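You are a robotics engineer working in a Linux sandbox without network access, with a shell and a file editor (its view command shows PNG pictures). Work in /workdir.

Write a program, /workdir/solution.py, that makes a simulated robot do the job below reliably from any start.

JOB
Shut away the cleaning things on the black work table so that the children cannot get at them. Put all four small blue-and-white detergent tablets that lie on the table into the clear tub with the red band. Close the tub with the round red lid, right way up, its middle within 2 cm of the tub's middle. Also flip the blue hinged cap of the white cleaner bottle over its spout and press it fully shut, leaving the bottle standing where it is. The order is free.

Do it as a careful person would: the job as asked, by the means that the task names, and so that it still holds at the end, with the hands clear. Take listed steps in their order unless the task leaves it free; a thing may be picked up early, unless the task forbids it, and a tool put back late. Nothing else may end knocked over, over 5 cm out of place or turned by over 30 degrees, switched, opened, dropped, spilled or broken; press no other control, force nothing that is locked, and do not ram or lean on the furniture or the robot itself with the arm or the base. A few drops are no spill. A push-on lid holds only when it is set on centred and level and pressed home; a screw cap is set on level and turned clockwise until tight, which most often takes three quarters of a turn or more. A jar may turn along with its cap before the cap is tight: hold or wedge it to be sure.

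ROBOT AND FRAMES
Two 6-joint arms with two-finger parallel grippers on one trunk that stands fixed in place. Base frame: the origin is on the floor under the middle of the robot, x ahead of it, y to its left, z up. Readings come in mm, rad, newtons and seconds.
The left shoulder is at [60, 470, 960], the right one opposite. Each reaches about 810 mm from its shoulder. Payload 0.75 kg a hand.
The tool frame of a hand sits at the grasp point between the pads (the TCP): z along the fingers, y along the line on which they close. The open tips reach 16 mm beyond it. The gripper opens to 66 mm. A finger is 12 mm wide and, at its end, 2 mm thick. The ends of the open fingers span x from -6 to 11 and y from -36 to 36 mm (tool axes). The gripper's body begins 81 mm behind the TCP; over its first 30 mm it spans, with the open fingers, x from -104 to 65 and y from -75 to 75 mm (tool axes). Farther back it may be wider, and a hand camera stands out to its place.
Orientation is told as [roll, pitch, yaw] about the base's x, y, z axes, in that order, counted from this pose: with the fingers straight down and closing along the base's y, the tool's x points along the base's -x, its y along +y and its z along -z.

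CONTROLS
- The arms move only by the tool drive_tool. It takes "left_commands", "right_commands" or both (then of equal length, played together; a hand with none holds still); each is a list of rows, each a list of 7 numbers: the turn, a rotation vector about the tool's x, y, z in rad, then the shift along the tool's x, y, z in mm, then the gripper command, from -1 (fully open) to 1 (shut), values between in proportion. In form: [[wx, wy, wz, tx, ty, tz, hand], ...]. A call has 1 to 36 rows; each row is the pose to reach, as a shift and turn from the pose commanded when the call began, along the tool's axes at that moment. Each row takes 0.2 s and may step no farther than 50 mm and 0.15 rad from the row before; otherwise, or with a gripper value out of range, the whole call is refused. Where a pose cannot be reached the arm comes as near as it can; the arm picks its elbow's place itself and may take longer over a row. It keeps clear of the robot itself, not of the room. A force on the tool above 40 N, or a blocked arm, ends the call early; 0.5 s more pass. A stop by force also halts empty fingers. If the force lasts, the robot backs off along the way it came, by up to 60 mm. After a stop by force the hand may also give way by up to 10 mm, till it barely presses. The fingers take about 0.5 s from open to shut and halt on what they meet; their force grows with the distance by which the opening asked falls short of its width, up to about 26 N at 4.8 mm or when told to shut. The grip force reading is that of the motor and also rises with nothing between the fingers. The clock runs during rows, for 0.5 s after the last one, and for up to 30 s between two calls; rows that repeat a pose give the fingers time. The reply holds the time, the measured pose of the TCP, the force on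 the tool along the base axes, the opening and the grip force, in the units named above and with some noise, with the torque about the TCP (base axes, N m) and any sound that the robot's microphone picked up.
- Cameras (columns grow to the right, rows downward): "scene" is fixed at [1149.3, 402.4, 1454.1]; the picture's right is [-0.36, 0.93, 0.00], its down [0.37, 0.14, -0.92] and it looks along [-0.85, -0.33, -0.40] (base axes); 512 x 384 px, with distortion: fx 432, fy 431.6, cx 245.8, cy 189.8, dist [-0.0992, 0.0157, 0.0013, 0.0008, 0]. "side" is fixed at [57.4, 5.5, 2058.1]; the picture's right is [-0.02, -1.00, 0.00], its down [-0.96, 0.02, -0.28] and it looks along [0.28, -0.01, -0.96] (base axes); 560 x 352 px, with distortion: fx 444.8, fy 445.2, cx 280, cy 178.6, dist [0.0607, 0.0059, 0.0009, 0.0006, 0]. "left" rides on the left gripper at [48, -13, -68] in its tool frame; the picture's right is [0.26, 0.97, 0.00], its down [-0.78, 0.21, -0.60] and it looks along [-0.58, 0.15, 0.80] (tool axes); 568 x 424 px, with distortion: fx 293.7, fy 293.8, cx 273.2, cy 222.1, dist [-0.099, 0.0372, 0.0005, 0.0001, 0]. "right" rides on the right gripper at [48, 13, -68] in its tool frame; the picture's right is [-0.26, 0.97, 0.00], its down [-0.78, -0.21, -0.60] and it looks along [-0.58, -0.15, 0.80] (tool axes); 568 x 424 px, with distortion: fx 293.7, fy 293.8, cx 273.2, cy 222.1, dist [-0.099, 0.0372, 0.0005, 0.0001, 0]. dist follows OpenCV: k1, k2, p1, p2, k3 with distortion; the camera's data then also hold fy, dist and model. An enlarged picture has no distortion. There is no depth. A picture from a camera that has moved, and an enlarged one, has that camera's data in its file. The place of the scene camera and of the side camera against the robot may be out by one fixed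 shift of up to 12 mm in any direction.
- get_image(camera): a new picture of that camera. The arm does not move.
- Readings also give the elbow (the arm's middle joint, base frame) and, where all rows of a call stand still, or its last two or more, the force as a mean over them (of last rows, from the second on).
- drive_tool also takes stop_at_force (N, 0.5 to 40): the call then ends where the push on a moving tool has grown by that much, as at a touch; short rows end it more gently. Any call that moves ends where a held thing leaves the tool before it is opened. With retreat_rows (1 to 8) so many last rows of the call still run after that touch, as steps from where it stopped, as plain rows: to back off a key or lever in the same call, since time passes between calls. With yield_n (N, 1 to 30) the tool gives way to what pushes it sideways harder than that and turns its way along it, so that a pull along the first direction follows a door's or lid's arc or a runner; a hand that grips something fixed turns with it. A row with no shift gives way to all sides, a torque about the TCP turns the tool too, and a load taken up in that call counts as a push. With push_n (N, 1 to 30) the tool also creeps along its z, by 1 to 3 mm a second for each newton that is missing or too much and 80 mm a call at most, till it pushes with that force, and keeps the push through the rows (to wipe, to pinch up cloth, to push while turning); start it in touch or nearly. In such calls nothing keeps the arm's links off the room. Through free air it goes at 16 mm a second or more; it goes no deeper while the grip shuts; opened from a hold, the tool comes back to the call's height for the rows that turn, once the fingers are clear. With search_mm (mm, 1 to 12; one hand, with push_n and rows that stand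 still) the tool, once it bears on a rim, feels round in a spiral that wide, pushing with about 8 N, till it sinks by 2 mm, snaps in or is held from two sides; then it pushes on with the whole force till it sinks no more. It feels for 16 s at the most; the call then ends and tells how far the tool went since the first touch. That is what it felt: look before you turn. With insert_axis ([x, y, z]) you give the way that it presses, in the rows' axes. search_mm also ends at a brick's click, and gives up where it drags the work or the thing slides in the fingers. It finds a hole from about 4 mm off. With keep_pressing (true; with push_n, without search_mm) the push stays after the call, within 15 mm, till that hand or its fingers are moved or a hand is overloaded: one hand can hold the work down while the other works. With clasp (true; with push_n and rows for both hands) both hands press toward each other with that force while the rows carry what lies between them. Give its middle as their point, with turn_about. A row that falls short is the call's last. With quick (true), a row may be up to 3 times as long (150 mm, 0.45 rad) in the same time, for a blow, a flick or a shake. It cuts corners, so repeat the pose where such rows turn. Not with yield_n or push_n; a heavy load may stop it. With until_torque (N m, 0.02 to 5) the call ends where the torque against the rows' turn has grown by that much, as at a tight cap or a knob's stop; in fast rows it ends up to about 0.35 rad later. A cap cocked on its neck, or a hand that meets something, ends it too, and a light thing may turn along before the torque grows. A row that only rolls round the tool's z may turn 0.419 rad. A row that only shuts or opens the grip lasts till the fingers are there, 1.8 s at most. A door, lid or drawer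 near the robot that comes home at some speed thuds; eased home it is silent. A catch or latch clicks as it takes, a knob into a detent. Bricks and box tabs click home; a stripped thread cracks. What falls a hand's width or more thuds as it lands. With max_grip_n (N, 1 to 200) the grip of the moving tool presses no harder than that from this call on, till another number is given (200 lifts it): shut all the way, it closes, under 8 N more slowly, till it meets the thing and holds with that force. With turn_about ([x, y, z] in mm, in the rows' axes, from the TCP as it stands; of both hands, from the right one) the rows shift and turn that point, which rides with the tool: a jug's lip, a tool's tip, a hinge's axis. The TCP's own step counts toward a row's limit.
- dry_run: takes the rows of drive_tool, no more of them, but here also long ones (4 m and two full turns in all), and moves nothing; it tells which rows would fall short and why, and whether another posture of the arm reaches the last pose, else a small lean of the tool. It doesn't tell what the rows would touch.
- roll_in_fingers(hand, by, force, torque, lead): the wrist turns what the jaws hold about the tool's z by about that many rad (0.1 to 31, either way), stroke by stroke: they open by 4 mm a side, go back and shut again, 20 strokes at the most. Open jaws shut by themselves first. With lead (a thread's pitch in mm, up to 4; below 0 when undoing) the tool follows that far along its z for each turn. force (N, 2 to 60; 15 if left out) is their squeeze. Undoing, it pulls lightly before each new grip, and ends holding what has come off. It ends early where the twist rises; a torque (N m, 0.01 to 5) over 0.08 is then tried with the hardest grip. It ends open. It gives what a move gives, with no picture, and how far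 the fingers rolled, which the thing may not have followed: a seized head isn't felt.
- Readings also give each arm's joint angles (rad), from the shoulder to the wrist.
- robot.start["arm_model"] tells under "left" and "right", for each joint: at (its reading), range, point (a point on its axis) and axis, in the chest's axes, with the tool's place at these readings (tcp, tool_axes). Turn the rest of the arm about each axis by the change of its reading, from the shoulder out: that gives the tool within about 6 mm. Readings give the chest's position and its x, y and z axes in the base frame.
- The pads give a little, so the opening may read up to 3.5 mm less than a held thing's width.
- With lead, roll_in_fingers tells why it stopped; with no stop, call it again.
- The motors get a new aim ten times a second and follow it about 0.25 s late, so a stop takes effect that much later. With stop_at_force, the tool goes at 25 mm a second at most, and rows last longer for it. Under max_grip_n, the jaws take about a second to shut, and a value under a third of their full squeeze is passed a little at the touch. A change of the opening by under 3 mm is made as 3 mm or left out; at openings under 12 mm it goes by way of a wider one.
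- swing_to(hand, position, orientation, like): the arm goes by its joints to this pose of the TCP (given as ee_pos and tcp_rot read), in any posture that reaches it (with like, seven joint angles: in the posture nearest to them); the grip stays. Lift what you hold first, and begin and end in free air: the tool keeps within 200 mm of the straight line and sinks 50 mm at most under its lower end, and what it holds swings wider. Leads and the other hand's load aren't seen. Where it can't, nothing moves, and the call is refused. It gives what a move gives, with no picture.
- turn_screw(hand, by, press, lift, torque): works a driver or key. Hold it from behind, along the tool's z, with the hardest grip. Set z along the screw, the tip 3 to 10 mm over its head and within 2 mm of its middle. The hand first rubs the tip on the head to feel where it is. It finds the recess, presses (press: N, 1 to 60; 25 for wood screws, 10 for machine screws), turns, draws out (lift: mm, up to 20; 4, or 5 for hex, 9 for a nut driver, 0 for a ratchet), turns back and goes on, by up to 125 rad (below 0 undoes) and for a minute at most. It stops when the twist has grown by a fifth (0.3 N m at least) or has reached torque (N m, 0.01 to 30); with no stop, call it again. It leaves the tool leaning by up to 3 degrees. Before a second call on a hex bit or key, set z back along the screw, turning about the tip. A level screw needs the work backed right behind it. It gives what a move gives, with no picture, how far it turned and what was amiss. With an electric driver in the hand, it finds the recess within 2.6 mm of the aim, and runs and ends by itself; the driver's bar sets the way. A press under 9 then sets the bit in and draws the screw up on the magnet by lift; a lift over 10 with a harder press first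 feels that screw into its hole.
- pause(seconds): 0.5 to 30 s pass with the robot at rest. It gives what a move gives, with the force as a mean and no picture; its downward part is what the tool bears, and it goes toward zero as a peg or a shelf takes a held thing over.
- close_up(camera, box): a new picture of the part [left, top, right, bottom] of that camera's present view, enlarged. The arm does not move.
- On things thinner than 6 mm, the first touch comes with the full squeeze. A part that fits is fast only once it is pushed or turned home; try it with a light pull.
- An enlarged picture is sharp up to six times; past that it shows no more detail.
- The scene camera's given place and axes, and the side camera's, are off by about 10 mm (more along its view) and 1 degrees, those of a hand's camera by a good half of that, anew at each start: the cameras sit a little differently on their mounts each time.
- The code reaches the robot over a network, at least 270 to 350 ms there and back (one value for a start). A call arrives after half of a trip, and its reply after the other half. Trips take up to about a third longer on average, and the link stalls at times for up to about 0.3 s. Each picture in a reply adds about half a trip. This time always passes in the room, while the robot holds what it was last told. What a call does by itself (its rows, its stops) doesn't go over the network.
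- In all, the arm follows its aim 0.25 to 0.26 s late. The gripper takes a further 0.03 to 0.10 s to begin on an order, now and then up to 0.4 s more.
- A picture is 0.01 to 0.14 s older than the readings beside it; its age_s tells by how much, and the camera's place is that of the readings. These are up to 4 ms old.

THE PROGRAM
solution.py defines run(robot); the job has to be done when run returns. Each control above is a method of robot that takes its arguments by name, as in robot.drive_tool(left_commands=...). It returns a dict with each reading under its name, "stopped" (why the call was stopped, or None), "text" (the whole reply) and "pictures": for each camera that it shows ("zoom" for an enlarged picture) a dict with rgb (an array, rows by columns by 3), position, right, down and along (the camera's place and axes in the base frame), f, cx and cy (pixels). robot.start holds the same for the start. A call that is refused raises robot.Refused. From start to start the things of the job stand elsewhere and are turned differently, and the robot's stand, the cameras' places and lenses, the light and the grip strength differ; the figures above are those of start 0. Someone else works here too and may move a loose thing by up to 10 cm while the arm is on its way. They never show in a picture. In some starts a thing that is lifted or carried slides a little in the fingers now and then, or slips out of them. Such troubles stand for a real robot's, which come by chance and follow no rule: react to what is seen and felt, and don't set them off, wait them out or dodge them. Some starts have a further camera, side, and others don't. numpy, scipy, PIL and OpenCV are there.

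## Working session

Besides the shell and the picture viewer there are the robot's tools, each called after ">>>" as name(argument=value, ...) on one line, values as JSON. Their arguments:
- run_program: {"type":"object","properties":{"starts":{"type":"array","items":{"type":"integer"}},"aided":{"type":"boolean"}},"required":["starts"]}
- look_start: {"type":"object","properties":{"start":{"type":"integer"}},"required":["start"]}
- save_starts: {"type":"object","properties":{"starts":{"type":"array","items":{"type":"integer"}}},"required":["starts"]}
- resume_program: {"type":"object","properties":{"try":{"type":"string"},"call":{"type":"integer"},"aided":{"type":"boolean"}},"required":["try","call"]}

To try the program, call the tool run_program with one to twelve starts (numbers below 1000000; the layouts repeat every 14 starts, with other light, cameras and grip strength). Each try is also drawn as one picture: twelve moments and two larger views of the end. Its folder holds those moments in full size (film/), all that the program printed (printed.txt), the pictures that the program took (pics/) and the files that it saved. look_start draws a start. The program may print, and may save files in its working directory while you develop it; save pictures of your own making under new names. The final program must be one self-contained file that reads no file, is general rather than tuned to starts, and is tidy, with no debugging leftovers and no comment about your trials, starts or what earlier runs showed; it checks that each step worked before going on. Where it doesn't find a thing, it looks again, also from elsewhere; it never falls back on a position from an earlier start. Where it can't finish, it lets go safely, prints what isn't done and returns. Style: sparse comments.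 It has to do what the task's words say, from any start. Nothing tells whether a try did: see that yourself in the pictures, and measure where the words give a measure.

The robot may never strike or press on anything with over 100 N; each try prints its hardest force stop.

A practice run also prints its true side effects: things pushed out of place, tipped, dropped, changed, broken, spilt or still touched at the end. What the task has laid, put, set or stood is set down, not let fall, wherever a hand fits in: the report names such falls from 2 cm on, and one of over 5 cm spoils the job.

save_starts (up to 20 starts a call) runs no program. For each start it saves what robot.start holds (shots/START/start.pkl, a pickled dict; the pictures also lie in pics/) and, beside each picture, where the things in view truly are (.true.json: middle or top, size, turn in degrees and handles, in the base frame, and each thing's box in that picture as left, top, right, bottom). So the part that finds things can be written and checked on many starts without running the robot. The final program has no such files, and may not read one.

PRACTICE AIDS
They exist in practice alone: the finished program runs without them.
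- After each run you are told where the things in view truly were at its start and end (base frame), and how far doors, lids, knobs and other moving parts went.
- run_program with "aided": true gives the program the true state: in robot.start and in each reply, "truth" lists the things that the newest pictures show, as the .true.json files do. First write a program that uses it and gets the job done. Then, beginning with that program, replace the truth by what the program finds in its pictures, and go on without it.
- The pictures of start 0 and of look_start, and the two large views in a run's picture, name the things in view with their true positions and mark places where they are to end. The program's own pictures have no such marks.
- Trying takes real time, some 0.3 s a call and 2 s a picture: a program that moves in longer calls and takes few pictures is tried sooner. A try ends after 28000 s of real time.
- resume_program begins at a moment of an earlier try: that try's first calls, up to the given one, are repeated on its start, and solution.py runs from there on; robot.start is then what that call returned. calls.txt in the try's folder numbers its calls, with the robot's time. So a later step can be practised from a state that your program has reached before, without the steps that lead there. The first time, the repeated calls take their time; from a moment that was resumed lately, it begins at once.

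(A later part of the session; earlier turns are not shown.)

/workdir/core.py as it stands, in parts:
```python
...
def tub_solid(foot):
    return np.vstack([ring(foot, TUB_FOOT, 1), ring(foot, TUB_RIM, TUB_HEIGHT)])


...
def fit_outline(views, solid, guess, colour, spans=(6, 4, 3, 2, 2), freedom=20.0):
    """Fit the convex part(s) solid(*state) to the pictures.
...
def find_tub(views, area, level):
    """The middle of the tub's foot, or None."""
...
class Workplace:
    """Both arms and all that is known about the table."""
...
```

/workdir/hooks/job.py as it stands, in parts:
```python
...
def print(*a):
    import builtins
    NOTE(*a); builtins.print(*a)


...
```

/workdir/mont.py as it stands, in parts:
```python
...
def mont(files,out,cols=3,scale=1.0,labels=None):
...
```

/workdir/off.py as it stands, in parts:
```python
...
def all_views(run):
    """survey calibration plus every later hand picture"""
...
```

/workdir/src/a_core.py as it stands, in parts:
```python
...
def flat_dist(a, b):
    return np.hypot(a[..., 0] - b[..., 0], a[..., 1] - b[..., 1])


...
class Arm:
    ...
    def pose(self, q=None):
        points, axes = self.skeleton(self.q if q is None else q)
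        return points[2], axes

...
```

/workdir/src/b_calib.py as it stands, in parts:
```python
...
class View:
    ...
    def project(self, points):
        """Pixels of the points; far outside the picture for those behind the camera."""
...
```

```bash
cd /workdir && cat src/d_plan.py src/e_cap.py
```

```text
# ---------------------------------------------------------------- keeping clear

STAND_TOP, TABLET_COUNT = 845.0, 4
DRAWN_IN = np.array([0.0, -0.3, 1.25, 0.0, 1.95, 0.0])
SIGHT = np.array([0.03, -0.3, 0.953])


def upright(arm, q):
    """Whether the posture keeps away from the singular ones."""
    wrist = arm.chain(q)[0][1]
    return np.hypot(wrist[0], wrist[1]) > 130 and abs(q[4]) > 0.3 and abs(q[3]) < 2.7


def box_points(low, high, step):
    """Points on the faces of a box."""
    axes = [np.linspace(a, b, int(np.ceil((b - a) / step)) + 1) for a, b in zip(low, high)]
    grid = np.stack(np.meshgrid(*axes), -1).reshape(-1, 3)
    return grid[((grid == low) | (grid == high)).any(1)]


def finger_points():
    levels = []
    for z in (16, 10, 3, -5, -13, -21, -28, -35, -43, -50, -58):
        low, high = ([np.interp(-z, -corners[:, 2], corners[:, k]) for k in (0, 1)]
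                     for corners in (FINGER[0::4], FINGER[3::4]))
        levels += [(x, y, z) for x in np.linspace(low[0], high[0], 3) for y in (low[1], high[1])]
    return np.array(levels)


FINGER_POINTS = finger_points()
BODY_POINTS = np.vstack([box_points((-21, -75, -100), (21, 75, -72), 15),
                         box_points((-108, -26, -137), (-55, 26, -94), 18),
                         box_points((28, -32, -100), (68, 32, -62), 16)])


def hand_points(opening):
    finger = FINGER_POINTS + [0, opening / 2, 0]
    return np.vstack([finger, finger * [1, -1, 1], BODY_POINTS])


class Block:
    """An upright prism over a rectangle grown by a radius, or just its wall."""

    def __init__(self, foot, height, radius, half=(0, 0), yaw=0.0, wall=None):
        self.foot, self.top, self.radius, self.half, self.wall = foot, foot[2] + height, radius, half, wall
        self.axes = rot_z(yaw)[:, :2]

    def beside(self, points):
        outside = np.maximum(np.abs((points - self.foot) @ self.axes) - self.half, 0)
        distance = np.hypot(outside[..., 0], outside[..., 1]) - self.radius
        return distance if self.wall is None else np.abs(distance) - self.wall


class Patch:
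    """An upright prism over the marked cells of a map."""

    def __init__(self, top, grid, marked):
        self.top, self.origin, self.step = top, grid[0, 0, :2], grid[1, 0, 0] - grid[0, 0, 0]
        self.distance = np.pad(ndimage.distance_transform_edt(~marked) * self.step, 1, constant_values=1e3)

    def beside(self, points):
        cell = np.rint((points[..., :2] - self.origin) / self.step).astype(int) + 1
        return self.distance[tuple(np.moveaxis(np.clip(cell, 0, np.subtract(self.distance.shape, 1)), -1, 0))]


def tablet_block(tablet):
    return Block(tablet.foot, tablet.size[2], 0, tablet.size[:2] / 2, tablet.yaw)


def clearance(obstacles, points, radii=0.0):
    """The least gap between the points (last but one axis) and the obstacles."""
    gaps = [(np.maximum(thing.beside(points), points[..., 2] - thing.top) - radii).min(-1) for thing in obstacles]
    return np.min(gaps, axis=0)


def lift_needed(obstacles, points, margin):
    """How far the points (last but one axis) must be raised to keep the margin."""
    return np.max([np.where(thing.beside(points) < margin, thing.top + margin - points[..., 2], -np.inf).max(-1)
                   for thing in obstacles], axis=0)


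def arm_spheres(arm, q):
    """A coarse shape of the whole arm: middles and radii. The first ten are the links."""
    (elbow, wrist, tcp), axes = arm.skeleton(q)
    side = arm.opening / 2
    hand = [(0, 45, -86), (0, -45, -86), (-80, 0, -115), (50, 0, -80), (0, side + 12, -42), (0, -side - 12, -42),
            (0, side + 4, -4), (0, -side - 4, -4)]
    middles = np.vstack([np.linspace(elbow, wrist, 7), tcp + np.outer((-180, -155, -130), axes[:, 2]),
                         tcp + hand @ axes.T, np.linspace(arm.shoulder, elbow, 5)])
    return middles, np.repeat([38, 38, 44, 34, 33, 20, 48], [10, 2, 1, 1, 2, 2, 5])


class Workplace:
    """Both arms and all that is known about the table."""

    AREA = np.array([150.0, -500.0]), np.array([780.0, 620.0])

    def __init__(self, robot):
        self.arms = self.left, self.right = Arm(robot, "left"), Arm(robot, "right")
        self.left.other, self.right.other = self.right, self.left
        self.level = self.edge = self.inward = self.tub = self.lid = self.cap = None
        self.tablets, self.packed, self.clutter, self.snapped = [], [], [], False

    def tour(self):
        """Pictures of the whole table, taken by each arm that holds nothing."""
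        for arm in self.arms:
            self.park(arm)
        views = []
        for arm in self.arms:
            if arm.held is None:
                arm.set_grip(FULL_OPEN)
                for q in SURVEY:
                    if not arm.follow([q], rest=2):
                        raise Failure("the %s arm was stopped while looking round" % arm.side)
                    views.append(arm.look())
                arm.follow([PARKED])
        return views

    def look_round(self):
        """Find all things afresh; the first time, also calibrate the arms and find the table."""
        views = self.tour()
        first = self.level is None
        if first:
            points = calibrate(self.arms, views)
            self.level, points = level_table(self.arms, views, points)
            self.edge, self.inward = find_edge(views, points, self.level)
        self.lid = None
        if "lid" not in (self.left.held, self.right.held):
            self.lid = find_lid(views, self.AREA, self.level)
            if self.lid is None:
                self.lid = find_lid(views, self.AREA, self.level + TUB_HEIGHT)
        tub = find_tub(views, self.AREA, self.level)
        if tub is not None:
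            self.shift_tub(tub)
        cap = find_bottle(views, self.AREA, self.level)
        if cap is not None and (self.cap is None or flat_dist(cap.top, self.cap.top) > 8):
            self.cap = cap if self.cap is None or self.cap.swing > FLAP_DOWN else self.cap._replace(top=cap.top)
        self.tablets = find_tablets(views, self.AREA, self.level)[:TABLET_COUNT - len(self.packed)]
        known = [block for blocks in self.things().values() for block in blocks]
        self.clutter = []
        for top, grid, solid in find_clutter(views, ((150, -700), (900, 800)), self.level):
            solid = solid & (self.inset(grid) > 10)
            for block in known:
                solid &= block.beside(grid) > 12 + 0.4 * (block.top - self.level)
            if solid.any():
                self.clutter.append(Patch(top, grid, solid))

    def shift_tub(self, foot):
        self.packed = [tablet._replace(foot=tablet.foot + foot - self.tub) for tablet in self.packed]
        self.tub = foot

    def check_tub(self, views, least=0.6):
        """Measure the tub's place again; returns how far that was off."""
        before, foot = self.tub, fit_standing(views, tub_solid, "white", [self.tub], least) if views else None
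        if foot is None:
            raise Failure("the tub is not where it was")
        self.shift_tub(foot)
        return flat_dist(foot, before)

    def inset(self, spots):
        """How far in from the table's near edge."""
        return (spots - self.edge) @ self.inward

    def things(self, without=None):
        things = {"tablets": [tablet_block(tablet) for tablet in self.tablets if tablet is not without]}
        if self.tub is not None:
            things["tub"] = [Block(self.tub, TUB_HEIGHT, TUB_RIM)]
        if self.lid is not None:
            things["lid"] = [Block(self.lid, 20, LID_RADIUS)]
        if self.cap is not None:
            foot = np.r_[self.cap.top[:2], self.level]
            things["bottle"] = [Block(foot, CAP_HEIGHT - 25, 23, (0, 18), self.cap.yaw)]
            reach, rise = (18, 45) if self.cap.swing > FLAP_DOWN else (0, 25)
            things["cap"] = [Block(foot + reach * heading(self.cap.yaw), CAP_HEIGHT + rise, 24, (reach, 0), self.cap.yaw)]
        return things

    def inside(self):
        """The tub's wall and what lies in it."""
        return [Block(self.tub, TUB_HEIGHT, TUB_RIM - 1.5, wall=3), Block(self.tub, 30, TUB_FOOT + 3, wall=5),
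                *map(tablet_block, self.packed)]

    def obstacles(self, *left_out, without=None):
        things = self.things(without)
        things["table"] = [Block(self.edge + 1000 * self.inward, 0, 0, (1000, 2000), azimuth(self.inward))]
        things["stand"] = [Block(np.zeros(3), STAND_TOP, 1e4), Block(np.zeros(3), 2000, 50)]
        things["clutter"] = self.clutter
        return [block for name, blocks in things.items() if name not in left_out for block in blocks]

    def gap(self, arm, q, obstacles, opening=None):
        """The least gap between the arm, with its load, and the obstacles or the other arm."""
        tcp, axes = arm.pose(q)
        hand = hand_points(arm.opening if opening is None else opening)
        hand = tcp + np.vstack([hand, arm.load]) @ axes.T
        (mine, radii), (theirs, their_radii) = arm_spheres(arm, q), arm_spheres(arm.other, arm.other.q)
        apart = np.linalg.norm(mine[:, None] - theirs, axis=2) - radii[:, None] - their_radii
        base = Block(arm.shoulder, 40, 60)
        return min(clearance([*obstacles, base], np.vstack([mine[:10], hand]), np.r_[radii[:10], np.zeros(len(hand))]),
                   apart.min())

    def route(self, arm, goal, margin=22):
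        """Joint waypoints to the goal, by way of drawn-in postures if need be; or None."""
        obstacles, start = self.obstacles(), arm.q
        need = min(margin, *(self.gap(arm, q, obstacles) - 1 for q in (start, goal)))

        def free(a, b):
            steps = np.linspace(a, b, int(np.abs((b - a) * [3, 3, 2, 1, 1.2, 0.6]).max() / 0.1) + 2)
            return all(self.gap(arm, q, obstacles) > need for q in steps[1:])

        def drawn_in(q, share):
            return q + share * (DRAWN_IN - q) * [0, 1, 1, 0, 1, 0]

        shares = (0, 0.12, 0.25, 0.45, 0.7, 1)
        outs = [s for s in shares if free(start, drawn_in(start, s))]
        ins = [s for s in shares if free(drawn_in(goal, s), goal)]
        for a, b in sorted(itertools.product(outs, ins), key=lambda pair: sum(pair) + max(pair)):
            if free(drawn_in(start, a), drawn_in(goal, b)):
                return [drawn_in(start, a)] * (a > 0) + [drawn_in(goal, b)] * (b > 0) + [goal]
        return None

    def move(self, arm, goal):
        route = self.route(arm, goal)
        if route is None:
            raise Failure("the %s arm has no free way" % arm.side)
        if not arm.follow(route, rest=1):
            raise Failure("the %s arm was stopped on its way" % arm.side)

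    def park(self, arm):
        if np.abs(arm.q - PARKED).max() > 0.1:
            arm.follow(self.route(arm, PARKED) or [arm.q + (DRAWN_IN - arm.q) * [0, 1, 1, 0, 1, 0], PARKED])

    def look_at(self, arm, target, distance, directions=(-UP,), ignore=()):
        """One picture of the target per direction, seen along it as nearly as the arm can."""
        tcp, axes = arm.pose()
        eye, frame = arm.camera(arm.q)
        lens, sight = (eye - tcp) @ axes - TIP, axes.T @ frame @ SIGHT
        obstacles, screens = self.obstacles(), self.obstacles("table", "clutter", "tablets", *ignore)
        options = []
        for turn, tilt, roll in itertools.product(range(-75, 76, 25), range(0, 91, 15), range(-165, 180, 30)):
            axes = hand_rot(azimuth(target - arm.shoulder) + turn * DEG, tilt * DEG, roll * DEG)
            ray = axes @ sight
            q = arm.solve(target - distance * ray - axes @ lens, axes, slack=2)
            if q is not None and upright(arm, q):
                options.append((q, ray))
        views, rays = [], []
        for direction in directions:
            def cost(option):
                q, ray = option
                return (0.25 * np.abs(q - arm.q).sum() + 3 * np.linalg.norm(ray - direction / np.linalg.norm(direction))
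                        + sum(3 * max(0, 0.4 - np.linalg.norm(ray - used)) / 0.4 for used in rays))

            for q, ray in sorted(options, key=cost):
                line = target - np.outer(np.linspace(40, distance, 20), ray)
                if clearance(screens, line) > 12 and self.gap(arm, q, obstacles) > 25 and self.route(arm, q):
                    self.move(arm, q)
                    views.append(arm.look())
                    rays.append(ray)
                    break
        return views
# ---------------------------------------------------------------- the cleaner's cap

STIFFNESS = np.array([160.0, 160.0, 160.0, 55.0, 55.0, 55.0]) * 1000


def nose_points():
    """The surface of the shut fingers near their end, counted from the point between the tips."""
    end, root = FINGER[:4], FINGER[4:8]
    rims = [corners[[1, 3, 3, 1]] * [[1, 1, 1], [1, 1, 1], [1, -1, 1], [1, -1, 1]] for corners in (end, root)]
    rims = [np.linspace(rim, np.roll(rim, 1, axis=0), 8).reshape(-1, 3) for rim in rims]
    return np.linspace(*rims, 35).reshape(-1, 3) - TIP


NOSE = nose_points()


def flap_touch(cap, swing, axes, beyond=6.0):
    """Where the shut fingertips are when they just touch the flap's outer face."""
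    face, frame = flap_frame(cap, swing)
    local = NOSE @ axes.T @ frame - [beyond, 0, 0]
    depth = local[np.hypot(local[:, 0], local[:, 1]) < CAP_RADIUS, 2].min()
    return face + frame @ [-beyond, 0, -depth]


def plan_flip(work, last=14 * DEG):
    """An arm and its joint path that carries the flap over with the side of the fingers."""
    cap, obstacles = work.cap, work.obstacles("cap")
    swings = np.linspace(cap.swing, last, int((cap.swing - last) / (7 * DEG)) + 2)
    for turn, roll, arm in itertools.product(range(100, 45, -10), (0, 30, -30, 150, -150, 90, -90), work.arms):
        az = cap.yaw + turn * DEG * np.sign(cap.top[1] - arm.shoulder[1])
        frames = [hand_rot(az, np.interp(swing / DEG, (20, 120), (70, 95)) * DEG, roll * DEG) for swing in swings]
        poses = [(flap_touch(cap, swing, axes), axes) for swing, axes in zip(swings, frames)]
        (first, axes), (final, end) = poses[0], poses[-1]
        first = first + 9 * flap_frame(cap, cap.swing)[1][:, 2]
        start = arm.solve(first - 75 * axes[:, 2], axes)
        path = arm.trace(start, [(first, axes), *poses, (final + 45 * UP - 25 * end[:, 2], end)], 6.0)
        if path and all(work.gap(arm, q, obstacles, 0) > 6 for q in path[::3]):
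            return arm, path
    raise Failure("no arm can get under the flap")


def plan_press(work, beyond=7.0):
    """An arm and its joint path down onto the flap, with the fingers as upright as can be."""
    cap, obstacles = work.cap, work.obstacles("cap")
    for tilt, roll, arm in itertools.product(range(15, 66, 5), (90, -90, 0), work.arms):
        axes = hand_rot(azimuth(cap.top - arm.shoulder), tilt * DEG, roll * DEG)
        touch = flap_touch(cap, 0.0, axes, beyond)
        path = arm.trace(arm.solve(touch + 45 * UP, axes), [(touch + 10 * UP, axes), (touch, axes)], 5.0)
        if path and all(work.gap(arm, q, obstacles, 0) > 6 for q in path[::3]):
            return arm, path
    raise Failure("no arm can get on top of the flap")


def yielding(arm, q, force):
    """How far the joints give way under a force on the fingertips."""
    slopes = np.array([arm.tip(q + 1e-4 * unit) - arm.tip(q) for unit in np.eye(6)]) * 1e4
    return slopes @ force / STIFFNESS


def measure_cap(work, arm):
    side = np.sign(work.cap.top[1] - arm.shoulder[1])
    middle = work.cap.top + 10 * (1 - np.cos(work.cap.swing)) * heading(work.cap.yaw)
    directions = np.array([(1, 0.3 * side, -0.5), (0, side, -0.2)])
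    views = work.look_at(arm, middle, 185, directions, ignore=("cap", "bottle"))
    cap = fit_cap(views, work.cap) if views else None
    if cap is None:
        raise Failure("the cap is not where it was")
    work.cap = cap
    NOTE("cap", cap.top, cap.yaw / DEG, cap.swing / DEG, [round(d[1], 2) for d in DEBUG[-5:]])


def ready_at_cap(work, arm, q):
    """Go to the start of a stroke with the fingers shut, and make sure that the bottle has stayed."""
    arm.set_grip(0, max_grip_n=200)
    work.move(arm, q)
    arm.settle()
    cap = fit_cap([arm.look()], work.cap)
    NOTE("ready", None if cap is None else cap.top - work.cap.top, [np.round(d[1:], 2) for d in DEBUG[-5::4]])


def flip_flap(work):
    arm, path = plan_flip(work)
    ready_at_cap(work, arm, path[0])
    if not (arm.follow(path[1:6]) and arm.follow(path[6:11]) and arm.follow(path[11:], free=False)):
        arm.back_out(path)
        raise Failure("the flap did not go over")
    work.cap = work.cap._replace(swing=0.0)
    return arm


def press_flap(work):
    """Press the flap harder and harder until it clicks, keeping the fingertips from wandering."""
    arm, path = plan_press(work)
    ready_at_cap(work, arm, path[0])
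    clicks, touch, axes, wander = arm.clicks, arm.tip(path[-1]), arm.pose(path[-1])[1], np.zeros(3)
    arm.follow(path[1:3])
    arm.settle(1.0)
    arm.follow(path[3:], free=False)
    for force in (2, 4, 6, 8, 10, 13, 16, 20, 24):
        off = arm.tip() - touch
        NOTE("  press", force, off, arm.force, arm.clicks)
        wander += 0.6 * off * [1, 1, 0]
        q = arm.solve(touch - wander, axes, slack=0.2)
        if arm.clicks > clicks or np.linalg.norm(off) > 9 or q is None:
            break
        if not arm.follow([q + yielding(arm, q, -force * UP)], free=False, retries=0):
            arm.follow([q], free=False, step=10.0)
    arm.back_out(path)
    work.snapped |= arm.clicks > clicks
    return arm


def shut_cap(work):
    if work.cap is None:
        raise Failure("the cleaner was not found")
    measure_cap(work, min(work.arms, key=lambda arm: flat_dist(work.cap.top, arm.shoulder)))
    if work.cap.swing > FLAP_DOWN:
        measure_cap(work, flip_flap(work))
    if work.cap.swing > FLAP_DOWN:
        raise Failure("the flap is still up")
    measure_cap(work, press_flap(work))
    if work.cap.swing > (12 if work.snapped else 2.5) * DEG:
        raise Failure("the cap has not snapped shut")
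```

```bash
cd /workdir && cat src/f_tablets.py src/g_lid.py src/h_job.py; cat build.py hooks/job.py hooks/rec.py
```

```text
# ---------------------------------------------------------------- the tablets

TABLET_GRIP, CARRY_HEIGHT = 12.0, 108.0

Grasp = namedtuple("Grasp", "cost path jaws width load")


def packer(work):
    return min(work.arms, key=lambda arm: flat_dist(work.tub, arm.shoulder))


def ways_down(arm, tip, axes, height):
    """Joint paths from this height to the tip: along the fingers, and more steeply."""
    for share in (1, 0.5, 0):
        way = share * axes[:, 2] - (1 - share) * UP
        start = tip + way * (height - tip[2]) / way[2]
        path = arm.trace(arm.solve(start, axes, slack=0.6), [(tip, axes)], 7.0, 0.5)
        if path and upright(arm, path[0]):
            yield path


def plan_grasp(work, arm, tablet):
    """The cheapest Grasp of the tablet, or None."""
    obstacles = work.obstacles("table", without=tablet)
    slant = np.clip((flat_dist(work.tub, packer(work).shoulder) - 560) / 3.3, 0, 25)
    options = []
    for quarter, pitch, skew, lean in itertools.product(range(4), range(-45, 46, 5), (0, -15, 15), (0, -8, 8)):
        size = tablet.size[[quarter % 2, 1 - quarter % 2, 2]]
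        frame = rot_z(tablet.yaw + (90 * quarter + skew) * DEG) @ rot_exp([lean * DEG, 0, 0])
        axes = frame @ rot_y(np.pi - pitch * DEG)
        jaws = size[1] + 18 + abs(skew) / 2
        tip = tablet.foot + UP * max(4 - ((hand_points(jaws) - TIP) @ axes[2]).min(), size[2] / 2 - 3)
        q = arm.solve(tip, axes)
        if q is None or not upright(arm, q) or tip[2] > tablet.foot[2] + size[2] - 6:
            continue
        load = (box_points(-size / 2, size / 2, 9) @ frame.T + tablet.foot + size[2] / 2 * UP - tip) @ axes + TIP
        load[:, 1] -= load[:, 1].mean()
        cost = (0.7 * size[1] + 0.005 * (pitch ** 2 + (pitch + slant) ** 2) + 0.4 * abs(skew) + 1.2 * abs(lean)
                + 1.5 * np.abs(q - arm.q).max() + 1.5 * max(0, 18 - work.gap(arm, q, obstacles, jaws)))
        options.append((cost, tip, axes, jaws, size[1], load))
    for cost, tip, axes, jaws, width, load in sorted(options, key=lambda option: option[0])[:150]:
        for path in ways_down(arm, tip, axes, work.level + CARRY_HEIGHT):
            if all(work.gap(arm, q, obstacles, jaws) > 5 for q in path[::-2]):
                return Grasp(cost, path, jaws, width, load)
    return None


def plan_set_down(work, arm, jaws, spots, costs, supports, obstacles):
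    """The best way to let the load down on one of the spots: how far short of it that ends, and the path."""
    shape = np.vstack([hand_points(jaws), arm.load]) - TIP
    options = []
    for turn, tilt, roll in itertools.product(range(-180, 180, 20), range(0, 41, 5), range(-180, 180, 30)):
        if tilt == 0 and turn != 0:
            continue
        axes = hand_rot(azimuth(spots.mean(0) - arm.shoulder) + turn * DEG, tilt * DEG, roll * DEG)
        points, middle = shape @ axes.T, axes @ (arm.load.mean(0) - TIP)
        tips = spots - middle * [1, 1, 0] + (2 - points[:, 2].min()) * UP
        near = np.linalg.norm(tips - (HAND + TIP[2]) * axes[:, 2] - arm.shoulder, axis=1) < UPPER_ARM[2] + FOREARM + 6
        if not near.any():
            continue
        tips = tips[near]
        if supports:
            low = points[points[:, 2] < TUB_HEIGHT + 10]
            tips += np.maximum(lift_needed(supports, tips[:, None] + low, 4), 0)[:, None] * UP
        falls = tips[:, 2] + middle[2] - spots[near, 2] - TABLET[2] / 2
        options += [(fall + cost + 0.08 * tilt, fall, tip, axes) for fall, cost, tip in zip(falls, costs[near], tips)]
    for _, fall, tip, axes in sorted(options, key=lambda option: option[0]):
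        q = arm.solve(tip, axes, slack=0.6)
        if q is None or not upright(arm, q) or work.gap(arm, q, obstacles, jaws) < 10:
            continue
        for path in ways_down(arm, tip, axes, work.level + CARRY_HEIGHT):
            if all(work.gap(arm, q, obstacles, jaws) > 8 and
                   (not supports or work.gap(arm, q, supports, jaws) > 2.5) for q in path):
                return fall, path
    return np.inf, None


def plan_packing(work, arm, jaws):
    """Into the tub: onto its floor, or else squarely onto another tablet."""
    spots = level_grid(area_round(work.tub, 42), work.level + TUB_FLOOR, 6.0).reshape(-1, 3)
    spots = spots[flat_dist(spots, work.tub) < 42]
    for tablet in work.packed:
        core = tablet_block(tablet._replace(size=tablet.size - [20, 14, 0]))
        spots[:, 2] = np.where(core.beside(spots) <= 0, np.maximum(core.top, spots[:, 2]), spots[:, 2])
    costs = 0.025 * (spots[:, 2] - work.level - TUB_FLOOR) ** 2 - 0.12 * flat_dist(spots, work.tub)
    return plan_set_down(work, arm, jaws, spots, costs, work.inside(), work.obstacles("tub", "table"))


def plan_relay(work, arm, jaws):
    """Onto a free spot of the table that both arms reach."""
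    spots = level_grid(work.AREA, work.level, 20.0).reshape(-1, 3)
    room = np.minimum(clearance(work.obstacles("table"), spots[:, None]), work.inset(spots) + 15)
    costs = 0.1 * np.maximum(*(flat_dist(spots, one.shoulder) for one in work.arms)) + np.maximum(65 - room, 0)
    best = np.argsort(costs)[:20]
    return plan_set_down(work, arm, jaws, spots[best], costs[best], [], work.obstacles("table"))


def pick_tablet(work):
    """Take up the handiest tablet; returns the arm that holds it."""
    options = [(grasp.cost + 25 * (arm is not packer(work)), arm, index, grasp)
               for arm in work.arms for index, tablet in enumerate(work.tablets)
               for grasp in [plan_grasp(work, arm, tablet)] if grasp]
    if not options:
        raise Failure("no tablet is within reach")
    _, arm, index, grasp = min(options, key=lambda option: option[0])
    work.park(arm.other)
    arm.set_grip(grasp.jaws)
    work.move(arm, grasp.path[0])
    tablet = fit_tablet([arm.look()], *work.tablets[index][:2])
    if tablet.quality < 0.7:
        raise Failure("a tablet is not where it was")
    work.tablets[index] = tablet
    grasp = plan_grasp(work, arm, tablet)
    if grasp is None:
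        raise Failure("a tablet is out of reach")
    arm.set_grip(grasp.jaws)
    work.move(arm, grasp.path[0])
    try:
        arm.approach(grasp.path)
        arm.settle()
        arm.set_grip(0, max_grip_n=TABLET_GRIP)
        if abs(arm.opening - grasp.width) > 4.5:
            arm.release(grasp.jaws)
            raise Failure("the fingers missed a tablet")
        arm.held, arm.load = "tablet", grasp.load
        del work.tablets[index]
    finally:
        arm.back_out(grasp.path)
    NOTE("picked", arm.side, tablet.foot, round(grasp.cost), arm.opening)
    return arm


def set_down(arm, path, jaws):
    """Lower the held tablet along the path and let go; returns how it lies."""
    try:
        arm.approach(path, 4)
        tcp, axes = arm.pose()
        load = tcp + arm.load @ axes.T
        arm.release(jaws)
    finally:
        arm.back_out(path)
    yaw = azimuth(np.linalg.eigh(np.cov(load[:, :2].T))[1][:, 1])
    return Tablet(load.mean(0) - TABLET[2] / 2 * UP, yaw, TABLET, 1.0)


def deliver_tablet(work, arm):
    """Put the held tablet into the tub, or down where the other arm can take it."""
    if arm.held is None:
        raise Failure("a tablet slipped out")
    jaws = arm.opening + 8
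    fall, path = plan_packing(work, arm, jaws)
    if fall > 15 and arm is not packer(work):
        path = plan_relay(work, arm, jaws)[1]
        if path is None:
            raise Failure("there is no free spot to pass a tablet over")
        work.move(arm, path[0])
        tablet = set_down(arm, path, jaws)
        work.tablets.append(tablet._replace(foot=np.r_[tablet.foot[:2], work.level]))
        work.park(arm)
        NOTE("relay", tablet.foot)
        return
    for _ in range(3):
        if path is None:
            raise Failure("the tub is out of reach")
        work.move(arm, path[0])
        if work.check_tub([arm.look()]) < 1.5:
            break
        fall, path = plan_packing(work, arm, jaws)
    tablet = set_down(arm, path, jaws)
    view = arm.look()
    work.check_tub([view])
    below = [block.top for block in map(tablet_block, work.packed) if block.beside(tablet.foot) < 2]
    stacked = tablet._replace(foot=np.r_[tablet.foot[:2], max(below, default=work.level + TUB_FLOOR)])
    found = find_packed([view], work.tub, work.packed)
    work.packed.append(min(found, key=lambda seen: flat_dist(seen.foot, tablet.foot), default=stacked))
    NOTE("packed", round(fall), tablet.foot - work.tub, work.packed[-1].foot - work.tub, len(found))


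def pack_tablets(work):
    if work.tub is None:
        raise Failure("the tub was not found")
    for arm in work.arms:
        if arm.held == "tablet":
            deliver_tablet(work, arm)
    for _ in range(3 * TABLET_COUNT):
        if work.tablets:
            deliver_tablet(work, pick_tablet(work))
    if len(work.packed) < TABLET_COUNT:
        views = work.look_at(packer(work), work.tub + 20 * UP, 230, ignore=("tub",))
        work.check_tub(views)
        work.packed += find_packed(views, work.tub, work.packed)
    if len(work.packed) < TABLET_COUNT:
        raise Failure("a tablet was not found")
# ---------------------------------------------------------------- the lid

LID_INSET, LID_BITE, LID_JAWS, LID_HOVER = 40.0, 11.0, 36.0, 30.0


def lid_grip(lid, az):
    """The fingertips' pose on the rim of a lid that lies at this place."""
    return lid + np.mean(LID_FLANGE) * UP - (LID_RADIUS - LID_BITE) * heading(az), hand_rot(az, 86 * DEG, np.pi / 2)


def is_clear(work, arm, path, obstacles, jaws, margin):
    return bool(path) and all(upright(arm, q) and work.gap(arm, q, obstacles, jaws) > margin for q in path[::-2])


def plan_pinch(work, arm, lid):
    """The joint path that brings the level jaws round the rim where it overhangs the table, or None."""
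    obstacles = work.obstacles("lid")
    for turn in (15, 22, 8, 0, 30, -10):
        az = azimuth(work.inward) + turn * DEG
        bite, axes = lid_grip(lid, az)
        ready = bite - 35 * heading(az)
        path = arm.trace(arm.solve(ready + 110 * UP, axes), [(ready, axes), (bite, axes)], 6.0)
        if is_clear(work, arm, path, obstacles, LID_JAWS, 8):
            return path
    return None


def plan_push(work, arm):
    """The joint path that slides the lid to the table's edge with the open fingertips."""
    along, obstacles = np.cross(UP, work.inward), work.obstacles("lid", "table")
    straight = work.lid - (work.inset(work.lid) - LID_INSET) * work.inward
    for shift in sorted(range(-150, 151, 15), key=lambda shift: abs(shift) + 2 * abs(straight[1] + shift - 290)):
        goal = straight + shift * along
        way = (goal - work.lid) / np.linalg.norm(goal - work.lid)
        lane = np.linspace(work.lid, goal, 8)[1:] + 5 * UP
        room = min(LID_RADIUS + 5, clearance(obstacles, lane[:1]))
        if way @ work.inward > -0.6 or clearance(obstacles, lane) < room or not plan_pinch(work, arm, goal):
            continue
        start, end = work.lid - 102 * way + 8 * UP, goal - 82 * way + 8 * UP
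        for tilt, turn in itertools.product((0, 10, 20, 30), (0, np.pi)):
            axes = hand_rot(azimuth(-way), tilt * DEG, turn)
            stops = start, end, end - 10 * way, end - 10 * way + 70 * UP
            path = arm.trace(arm.solve(start + 70 * UP, axes), [(stop, axes) for stop in stops])
            if is_clear(work, arm, path, obstacles, FULL_OPEN, 4):
                return path, goal
    raise Failure("the lid cannot be slid to the table's edge")


def plan_carry(work, arm):
    """The joint path of the held lid to just above the tub."""
    for az, side in itertools.product(range(15, -46, -10), (45, 90, 0)):
        axes = lid_grip(work.tub, az * DEG)[1]
        over = work.tub + (TUB_HEIGHT + LID_HOVER + 5) * UP - axes @ (arm.load.mean(0) - TIP)
        path = arm.trace(arm.aim, [(over - 60 * heading(-side * DEG), axes), (over, axes)], 12.0)
        if is_clear(work, arm, path, work.obstacles(), LID_JAWS, 4):
            down = arm.trace(path[-1], [(over - LID_HOVER * UP, axes)])
            if is_clear(work, arm, down, work.obstacles("tub", "table"), LID_JAWS, 4):
                return path
    raise Failure("the lid has no free way to the tub")


def measure_lid(work, arm, spot):
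    views = work.look_at(arm, spot + 10 * UP, 260, ignore=("lid",))
    work.lid = find_lid(views, area_round(spot, 130), spot[2]) if views else None
    if work.lid is None:
        raise Failure("the lid is not where it was")


def slide_lid(work, arm):
    """Slide the lid until it overhangs the table's edge."""
    path, goal = plan_push(work, arm)
    work.move(arm, path[0])
    lid = fit_standing([arm.look()], lid_solid, "red", [work.lid], 0.6)
    NOTE("slide", work.lid, lid, DEBUG[-1][1:], goal)
    if lid is None or flat_dist(lid, work.lid) > 6:
        raise Failure("the lid is not where it was")
    if not (arm.follow(path[1:5]) and arm.follow(path[5:10]) and arm.follow(path[10:], free=False)):
        arm.back_out(path)
        raise Failure("the lid did not slide")
    work.lid = goal
    measure_lid(work, arm, goal)


def lift_lid(work, arm):
    path = plan_pinch(work, arm, work.lid)
    if path is None:
        raise Failure("the lid cannot be gripped where it lies")
    arm.set_grip(LID_JAWS)
    work.move(arm, path[0])
    try:
        arm.approach(path[:-5], 6)
        arm.settle()
        lid = fit_standing([arm.look()], lid_solid, "red", [work.lid], 0.5)
        NOTE("pinch", work.lid, lid, DEBUG[-1][1:], work.inset(work.lid))
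        arm.approach(path[-6:])
        arm.settle()
        arm.set_grip(0, max_grip_n=200)
        if not 8 < arm.opening < 18:
            arm.release(LID_JAWS)
            raise Failure("the fingers missed the lid")
    except Failure:
        arm.back_out(path)
        raise
    tcp, axes = arm.pose(arm.aim)
    arm.held, arm.load, work.lid = "lid", (lid_solid(work.lid) - tcp) @ axes, None
    tip = arm.tip(arm.aim)
    if not (arm.glide(tip + 20 * UP, step=4) and arm.glide(tip + 105 * UP + 30 * work.inward)):
        raise Failure("the lid did not come up")


def lay_lid(work, arm):
    path = plan_carry(work, arm)
    arm.approach(path)
    arm.settle()
    view = arm.look()
    NOTE("over tub", fit_standing([view], tub_solid, "white", [work.tub], 0.0), work.tub, DEBUG[-1][1:], arm.opening)
    tip, axes = arm.tip(arm.aim), arm.pose(arm.aim)[1]
    arm.glide(tip - (LID_HOVER - 4) * UP, step=4, free=False)
    arm.release(LID_JAWS)
    work.lid = work.tub + TUB_HEIGHT * UP
    back = axes[:, 2] * [1, 1, 0]
    arm.glide(arm.tip(arm.aim) - 45 * back, step=6)
    arm.glide(arm.tip(arm.aim) + 60 * UP)


def close_tub(work):
    arm = work.left
    if work.tub is None or (work.lid is None and arm.held is None):
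        raise Failure("the tub or its lid was not found")
    work.park(arm.other)
    if arm.held is None and work.lid[2] < work.level + TUB_HEIGHT / 2:
        arm.set_grip(FULL_OPEN)
        for _ in range(3):
            if work.inset(work.lid) < LID_INSET + 12 and plan_pinch(work, arm, work.lid):
                break
            slide_lid(work, arm)
        lift_lid(work, arm)
    if arm.held == "lid":
        lay_lid(work, arm)
    arm.set_grip(FULL_OPEN)
    views = work.look_at(arm, work.tub + 50 * UP, 280, np.array([(1, -0.2, -0.8), (0.2, -1, -0.8)]), ignore=("lid", "tub"))
    lid = find_lid(views, area_round(work.tub, 130), work.level + TUB_HEIGHT)
    NOTE("closed", lid, DEBUG[-1][1:], fit_standing(views, tub_solid, "white", [work.tub], 0.0), DEBUG[-1][1:])
    if lid is None or flat_dist(lid, work.tub) > 14:
        raise Failure("the lid is not on the middle of the tub")
# ---------------------------------------------------------------- the job

STEPS = ((shut_cap, "the cleaner's cap is not shut"), (pack_tablets, "not all tablets are in the tub"),
         (close_tub, "the tub is not closed"))
TRIES = 5


def run(robot):
    work, fresh, undone = Workplace(robot), False, []
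    for step, complaint in STEPS:
        for _ in range(TRIES):
            try:
                if not fresh:
                    work.look_round()
                fresh = True
                step(work)
                break
            except Failure as trouble:
                print("Setback: %s." % trouble)
                fresh = False
        else:
            undone.append(complaint)
    for arm in work.arms:
        work.park(arm)
    print("Not done: %s." % "; ".join(undone) if undone else "Done.")
"""python3 build.py [hook]  -> solution.py"""
import sys,glob
parts=[open(f).read().rstrip('\n') for f in sorted(glob.glob('src/*.py'))]
txt='\n\n\n'.join(p.lstrip('\n') for p in parts)+'\n'
open('core.py','w').write(txt)
if len(sys.argv)>1:
    txt+='\n\n'+open('hooks/rec.py').read()+'\n\n'+open(f'hooks/{sys.argv[1]}.py').read()
open('solution.py','w').write(txt)
compile(txt,'solution.py','exec')
print(len(txt.splitlines()),'lines')
_run = run
_R = []
_N = []


def NOTE(*a):
    _N.append(' '.join(['%4d' % len(_R[0].log)] + [str(np.round(x, 2)).replace('\n', '') if isinstance(x, (float, tuple, list)) and len(np.shape(x)) < 3 else str(x) for x in a]))


def print(*a):
    import builtins
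    NOTE(*a); builtins.print(*a)


def run(robot):
    robot = Rec(robot); _R.append(robot)
    try:
        _run(robot)
    finally:
        robot.save(); open('notes.txt', 'w').write('\n'.join(_N) + '\n')
import pickle as _pk, time as _tm


class Rec:
    def __init__(s, robot):
        s.r = robot; s.Refused = robot.Refused; s.start = robot.start; s.log = [('start', {}, s.pack(robot.start))]; s.last = robot.start

    def pack(s, r):
        o = dict(r)
        o['pictures'] = {k: {**v, 'rgb': cv2.imencode('.png', np.ascontiguousarray(v['rgb']))[1]} for k, v in r.get('pictures', {}).items()}
        return o

    def __getattr__(s, name):
        def call(**kw):
            r = getattr(s.r, name)(**kw)
            s.log.append((name, kw, s.pack(r))); s.last = r
            return r
        return call

    def save(s):
        _pk.dump(s.log, open('rec.pkl', 'wb'))


def tr(robot, *names):
    out = []
    for t in robot.last.get('truth', []):
        if any(n == t['name'] for n in names):
            out.append([t.get(k) for k in ('centre', 'now', 'yaw', 'tilt') if k in t])
    return out


def snd(reply):
    return [l for l in reply['text'].split('\n') if not l.startswith(('time', 'left', 'right', 'chest'))]


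np.set_printoptions(linewidth=200, suppress=True, precision=1)
```

```bash
cd /workdir && cat replay.py rerun.py off.py mock.py stops.py mont.py; ls runs | tail -20; ls runs/019_start20; cat runs/019_start20/notes.txt 2>/dev/null || cat runs/019_start20/printed.txt
```

```text
import pickle,cv2,numpy as np
def unpack(r):
    o=dict(r);o['pictures']={k:{**v,'rgb':cv2.imdecode(v['rgb'],cv2.IMREAD_UNCHANGED)} for k,v in r['pictures'].items()};return o
class Done(Exception): pass
class Replay:
    class Refused(Exception): pass
    def __init__(s,run):
        s.log=pickle.load(open(run+'/rec.pkl','rb'));s.start=unpack(s.log[0][2]);s.n=0;s.last=s.start
    def __getattr__(s,name):
        def call(**kw):
            s.n+=1
            if s.n>=len(s.log) or s.log[s.n][0]!=name: raise Done(s.n)
            s.last=unpack(s.log[s.n][2]);return s.last
        return call
"""rerun a recorded try's own program against its recording"""
import sys,types,io,contextlib,os
import numpy as np
from replay import *
def load(run,src=None):
    m=types.ModuleType('sol');exec(compile(open(src or run+'/solution.py').read(),'sol','exec'),m.__dict__)
    m.Rec=lambda r:r
    return m
def play(m,run,quiet=True):
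    R=Replay(run);R.save=lambda:None;m.R=R
    with contextlib.redirect_stdout(io.StringIO() if quiet else sys.stdout):
        try: m.run(R)
        except Done: pass
    return R
def lags(run):
    m=load(run);log=[];f=m.Arm.follow
    def follow(s,path,**k):
        q0=s.q.copy();sag=s.sag.copy();r=f(s,path,**k);log.append((s.side,len(path),q0,np.array(path),s.q.copy(),s.command.copy(),s.lead.copy(),sag,s.miss(),k.get('free',True),r));return r
    m.Arm.follow=follow;play(m,run);return log
"""offline helpers: survey replay"""
import importlib,pickle,os,time,sys
import numpy as np, cv2
import core
from core import *
from replay import *
np.set_printoptions(linewidth=200,suppress=True,precision=2)
def load_survey(run,cache=True):
    R=Replay(run);arms=[Arm(R,s) for s in('left','right')];views=[];truth={}
    for name,kw,r in R.log:
        for t in r.get('truth',[]):
            if any(w in t['name'] for w in('deterg','lid','clean')) or True: truth[(t['name'],tuple(t.get('centre',t.get('top',[]))))]=t
        if name=='drive_tool':
            for a in arms: a.read(r)
        if name=='get_image' and len(views)<20:
            a=arms[kw['camera']=='right'];views.append(View(a,unpack(r)['pictures'][a.side]))
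    views=[v for v in views if v.q[1]>-.7]
    f=run+'/cal.pkl'
    if cache and os.path.exists(f):
        e,z,pts=pickle.load(open(f,'rb'))
        for a,x in zip(arms,e): a.set_errors(x)
        for v in views: v.place()
    else:
        t=time.time();pts=calibrate(arms,views);z,pts=level_table(arms,views,pts)
        pickle.dump(([a.errors for a in arms],z,pts),open(f,'wb'));print('cal time',round(time.time()-t,1))
    return arms,views,z,pts,list(truth.values())
if __name__=='__main__' and len(sys.argv)>1:
    for run in sys.argv[1:]:
        arms,views,z,pts,truth=load_survey(run,False)
        print(run,'z',round(z,1),len(pts),(abs(pts[:,2]-z)<1.5).sum())
        for a in arms: e=a.errors;print('  ',e[:6]/DEG,e[6:9],e[9:12]/DEG,e[12:15],e[15:]/DEG)

def all_views(run):
    """survey calibration plus every later hand picture"""
    arms,views,z,pts,truth=load_survey(run)
    R=Replay(run);out=[];n=0
    for a in arms: a.q=PARKED.copy()
    for i,(name,kw,r) in enumerate(R.log):
        if 'left_ee_pos' in r:
            for a in arms: a.read(r)
        if name=='get_image' and kw['camera'] in('left','right'):
            a=arms[kw['camera']=='right'];v=View(a,unpack(r)['pictures'][a.side]);v.n=i;v.truth=r.get('truth');out.append(v)
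    return arms,out,z,pts,truth
"""offline workplace with ideal arms"""
from off import *
import copy
def ideal_send(self,commands,rest=0,**o):
    self.command=np.array(commands[-1]);self.q=self.command+self.softness(self.command)[1]-self.lead
    self.opening=self.grip;self.log.append(np.array(commands));self.reply={'text':'','stopped':None};return True
def workplace(run):
    arms,views,z,pts,truth=load_survey(run)
    w=Workplace.__new__(Workplace);w.arms=w.left,w.right=arms;w.left.other,w.right.other=w.right,w.left
    w.level=z;w.packed=[];w.clutter=[];w.truth=truth;w.views=views
    f=run+'/wp.pkl'
    if os.path.exists(f): w.__dict__.update(pickle.load(open(f,'rb')))
    else:
        w.edge,w.inward=find_edge(views,pts,z)
        w.tub,w.lid,w.cap=(find(views,w.AREA,z) for find in(find_tub,find_lid,find_bottle))
        w.tablets=find_tablets(views,w.AREA,z)[:4]
        known=[b for bs in w.things().values() for b in bs]
        for top,grid,solid in find_clutter(views,((150,-700),(900,800)),z):
            solid=solid&((grid-w.edge)@w.inward>10)
            for b in known: solid&=b.beside(grid)>12+0.4*(b.top-z)
            if solid.any(): w.clutter.append(Patch(top,grid,solid))
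        pickle.dump({k:getattr(w,k) for k in('edge','inward','tub','lid','cap','tablets','clutter')},open(f,'wb'))
    for a in arms:
        a.q=PARKED.copy();a.aim=a.q.copy();a.command=a.q.copy();a.log=[];a.opening=66.
        a.send=ideal_send.__get__(a);a.look=(lambda a=a:a.camera(a.q))
    return w
import sys
from replay import *
for run in sys.argv[1:]:
    R=Replay(run)
    for i,(name,kw,r) in enumerate(R.log):
        if r.get('stopped') or any(w in r.get('text','') for w in('heard','out of reach','short')):
            s='left' if 'left_commands' in kw else 'right'
            print(run[-7:],i,name,s,len(kw.get(s+'_commands',[])),r[s+'_ee_pos'],r[s+'_joint angles'],r[s+'_ft_force'],[l[:170] for l in r['text'].split('\n') if not l.startswith(('time','left','right','chest','stops so'))])
import sys,cv2,numpy as np
def mont(files,out,cols=3,scale=1.0,labels=None):
    ims=[cv2.imread(f) if isinstance(f,str) else f for f in files]
    ims=[cv2.resize(i,None,fx=scale,fy=scale,interpolation=cv2.INTER_AREA if scale<1 else cv2.INTER_CUBIC) for i in ims]
    h=max(i.shape[0] for i in ims);w=max(i.shape[1] for i in ims)
    rows=(len(ims)+cols-1)//cols
    M=np.zeros((rows*h,cols*w,3),np.uint8)
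    for k,i in enumerate(ims):
        M[k//cols*h:k//cols*h+i.shape[0],k%cols*w:k%cols*w+i.shape[1]]=i
        lab=labels[k] if labels else (files[k].split('/')[-1][:-4] if isinstance(files[k],str) else str(k))
        cv2.putText(M,lab,(k%cols*w+4,k//cols*h+16),0,0.5,(0,0,0),3)
        cv2.putText(M,lab,(k%cols*w+4,k//cols*h+16),0,0.5,(0,255,255),1)
    cv2.imwrite(out,M)
if __name__=='__main__':
    mont(sys.argv[4:],sys.argv[1],int(sys.argv[2]),float(sys.argv[3]))
013_start14
013_start17
014_start14
014_start17
015_start14
015_start18
016_start14
016_start18
017_start14
017_start18
018_start14
018_start16
018_start26
019_start19
019_start20
019_start21
019_start22
019_start23
019_start24
020_start24
cal.pkl
calls.txt
film
film.png
pics
printed.txt
rec.pkl
solution.py
  49 cap [ 490.3  -30.8 1133. ] -0.52 147.26 [0.8 0.8 0.6 0.6 0.6]
  54 ready None [[0.5 1.9]
 [0.3 1. ]]
  61 cap [ 490.9  -30.  1132.4] -4.49 21.73 [0.5 0.5 0.5 0.7 0.8]
Setback: the flap is still up.
Setback: the cap is not where it was.
 160 cap [ 491.1  -30.4 1132.1] -4.53 19.81 [0.5 0.5 0.4 0.6 0.7]
 163 ready [ 1.   0.4 -0.2] [[0.5 0.9]
 [1.  0.7]]
 168 press 8 True [ 3.8  4.2 16.6] [-7.5 -1.1 11. ]
 173 cap [ 491.6  -30.6 1132.5] -4.52 -2.15 [0.5 0.5 0.5 0.4 0.9]
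 184 picked left [349.4 166.8 927.6] 17 22.2
 193 packed 5 [29.3 -4.2  9. ] [33.2 -5.3  4. ] 1
 201 picked left [549.3 240.2 927.6] 25 22.2
Setback: the tub is not where it was.
Setback: the tub is not where it was.
 290 picked left [419.  162.4 927.6] 28 33.5
 297 packed 8 [ -5.6 -25.2  23. ] [ -9.6 -30.4   4. ] 1
 306 picked left [ 375.4 -152.3  927.6] 41 33.9
Setback: the tub is not where it was.
Setback: a tablet was not found.
Setback: a tablet was not found.
 458 slide [380.9 415.  927.6] None [0.  0.1] [319.5 341.  927.6]
Setback: the lid is not where it was.
 505 slide [381.  415.1 927.6] None [0.  0.1] [319.5 341.1 927.6]
Setback: the lid is not where it was.
 552 slide [381.  414.8 927.6] None [0.  0.1] [319.5 340.9 927.6]
Setback: the lid is not where it was.
 599 slide [381.  414.9 927.6] None [0.  0.1] [319.5 341.  927.6]
Setback: the lid is not where it was.
 646 slide [381.  414.8 927.6] None [0.  0.1] [319.5 340.8 927.6]
Setback: the lid is not where it was.
Not done: not all tablets are in the tub; the tub is not closed.
```

```bash
cd /workdir && python3 build.py job && cat > t.py <<'EOF'
from off import *
from mont import mont
ims=[];labs=[]
for run in ['runs/019_start20','runs/019_start24','runs/019_start22']:
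    arms,views,z,pts,truth=all_views(run)
    tub=find_tub(views[:20],Workplace.AREA,z)
    print(run,tub,[t['centre'] for t in truth if t['name']=='detergent tub'][:2])
    for v in views[20:]:
        tcp,ax=v.arm.pose(v.q)
        if flat_dist(tcp,tub)<110 and tcp[2]<z+160:
            p,s,n=fit_outline([v],lambda x,y:tub_solid(np.array([x,y,z])),tub[:2],'white',(12,7,4,2))
            print(v.n,v.arm.side,round(v.opening),p-tub[:2],round(s,2),round(n,2),tcp-tub)
            if s<0.7 or n<0.3 or len(ims)<2:
                im=v.rgb[...,::-1].copy()
                for q in v.project(tub_solid(tub)).astype(int): cv2.circle(im,tuple(map(int,q)),1,(0,255,0),-1)
                ims.append(im);labs.append('%s %d %.2f %.2f'%(run[-2:],v.n,s,n))
mont(ims[:9],'v/a.png',3,0.8,labs)
EOF
python3 t.py
```

```text
1599 lines
runs/019_start20 [524.07 129.1  927.6 ] [[520.0, 140.0, 966.0], [520.0, 138.0, 966.0]]
185 left 22 [ 2.22 -0.59] 0.9 0.35 [  0.24   0.72 121.95]
187 left 22 [ 2.77 -0.7 ] 0.9 0.35 [  2.     0.94 122.92]
192 left 30 [ 2.94 -0.7 ] 0.88 0.42 [  6.38   1.36 123.12]
202 left 22 [ 1.82 -1.1 ] 1.0 0.25 [-11.73   1.73 124.53]
228 left 22 [ 1.49 -0.76] 1.0 0.37 [ -8.65   7.21 125.85]
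230 left 22 [ 2.06 -0.94] 1.0 0.33 [ -8.28   5.11 121.59]
235 left 30 [2.43 0.59] 0.42 0.4 [ -7.71  -0.18 119.25]
291 left 34 [ 1.07 -0.62] 0.91 0.38 [  2.65  18.18 122.04]
296 left 41 [ 1.67 -2.64] 0.91 0.37 [ -1.22  16.38 114.74]
308 left 33 [ 0.41 -1.24] 1.0 0.42 [-17.37   5.86 118.63]
310 left 33 [ 0.25 -1.29] 0.92 0.42 [-15.76   5.88 119.65]
315 left 42 [ 0.02 -1.91] 0.32 0.47 [-14.96   9.38 119.9 ]
runs/019_start24 [516.08  85.71 932.09] [[512.0, 83.0, 966.0]]
147 left 22 [-0.31 -0.26] 1.0 0.43 [ -9.24   4.34 125.16]
152 left 30 [-0.45 -0.61] 0.77 0.43 [ -9.25   2.93 121.23]
162 left 22 [ 0.01 -0.54] 1.0 0.33 [-13.6   12.8  119.91]
167 left 30 [ 0.72 -0.75] 0.86 0.35 [-12.88  15.18 120.94]
178 left 22 [ 0.31 -0.31] 0.96 0.47 [ -2.72 -10.91 122.79]
183 left 30 [0.99 0.06] 0.48 0.52 [ -5.47 -10.37 121.21]
240 left 22 [ 1.03 -0.69] 0.88 0.27 [ -5.94  18.28 122.29]
267 left 22 [ 0.79 -0.48] 0.83 0.3 [ -8.11  17.65 124.63]
272 left 30 [ 0.63 -0.87] 1.0 0.3 [ -6.35  19.23 129.6 ]
runs/019_start22 [473.97  80.44 924.74] [[475.0, 83.0, 966.0]]
425 left 22 [ 0.15 -0.32] 0.94 0.57 [-12.51   1.11 121.04]
430 left 30 [ 0.23 -0.51] 0.95 0.62 [-13.5    0.83 122.17]
440 left 22 [ 0.13 -0.78] 1.0 0.63 [ -1.21   7.76 121.26]
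445 left 30 [-0.25 -0.4 ] 1.0 0.65 [  0.96   6.95 119.93]
456 left 22 [ 0.37 -0.69] 1.0 0.45 [-10.21   5.24 116.9 ]
461 left 30 [ 0.61 -1.03] 0.69 0.43 [-10.21   5.61 121.98]
471 left 33 [ 0.21 -0.88] 1.0 0.4 [-19.47  -8.31 119.85]
476 left 41 [ 0.43 -0.7 ] 0.96 0.4 [-19.35  -7.99 117.43]
```

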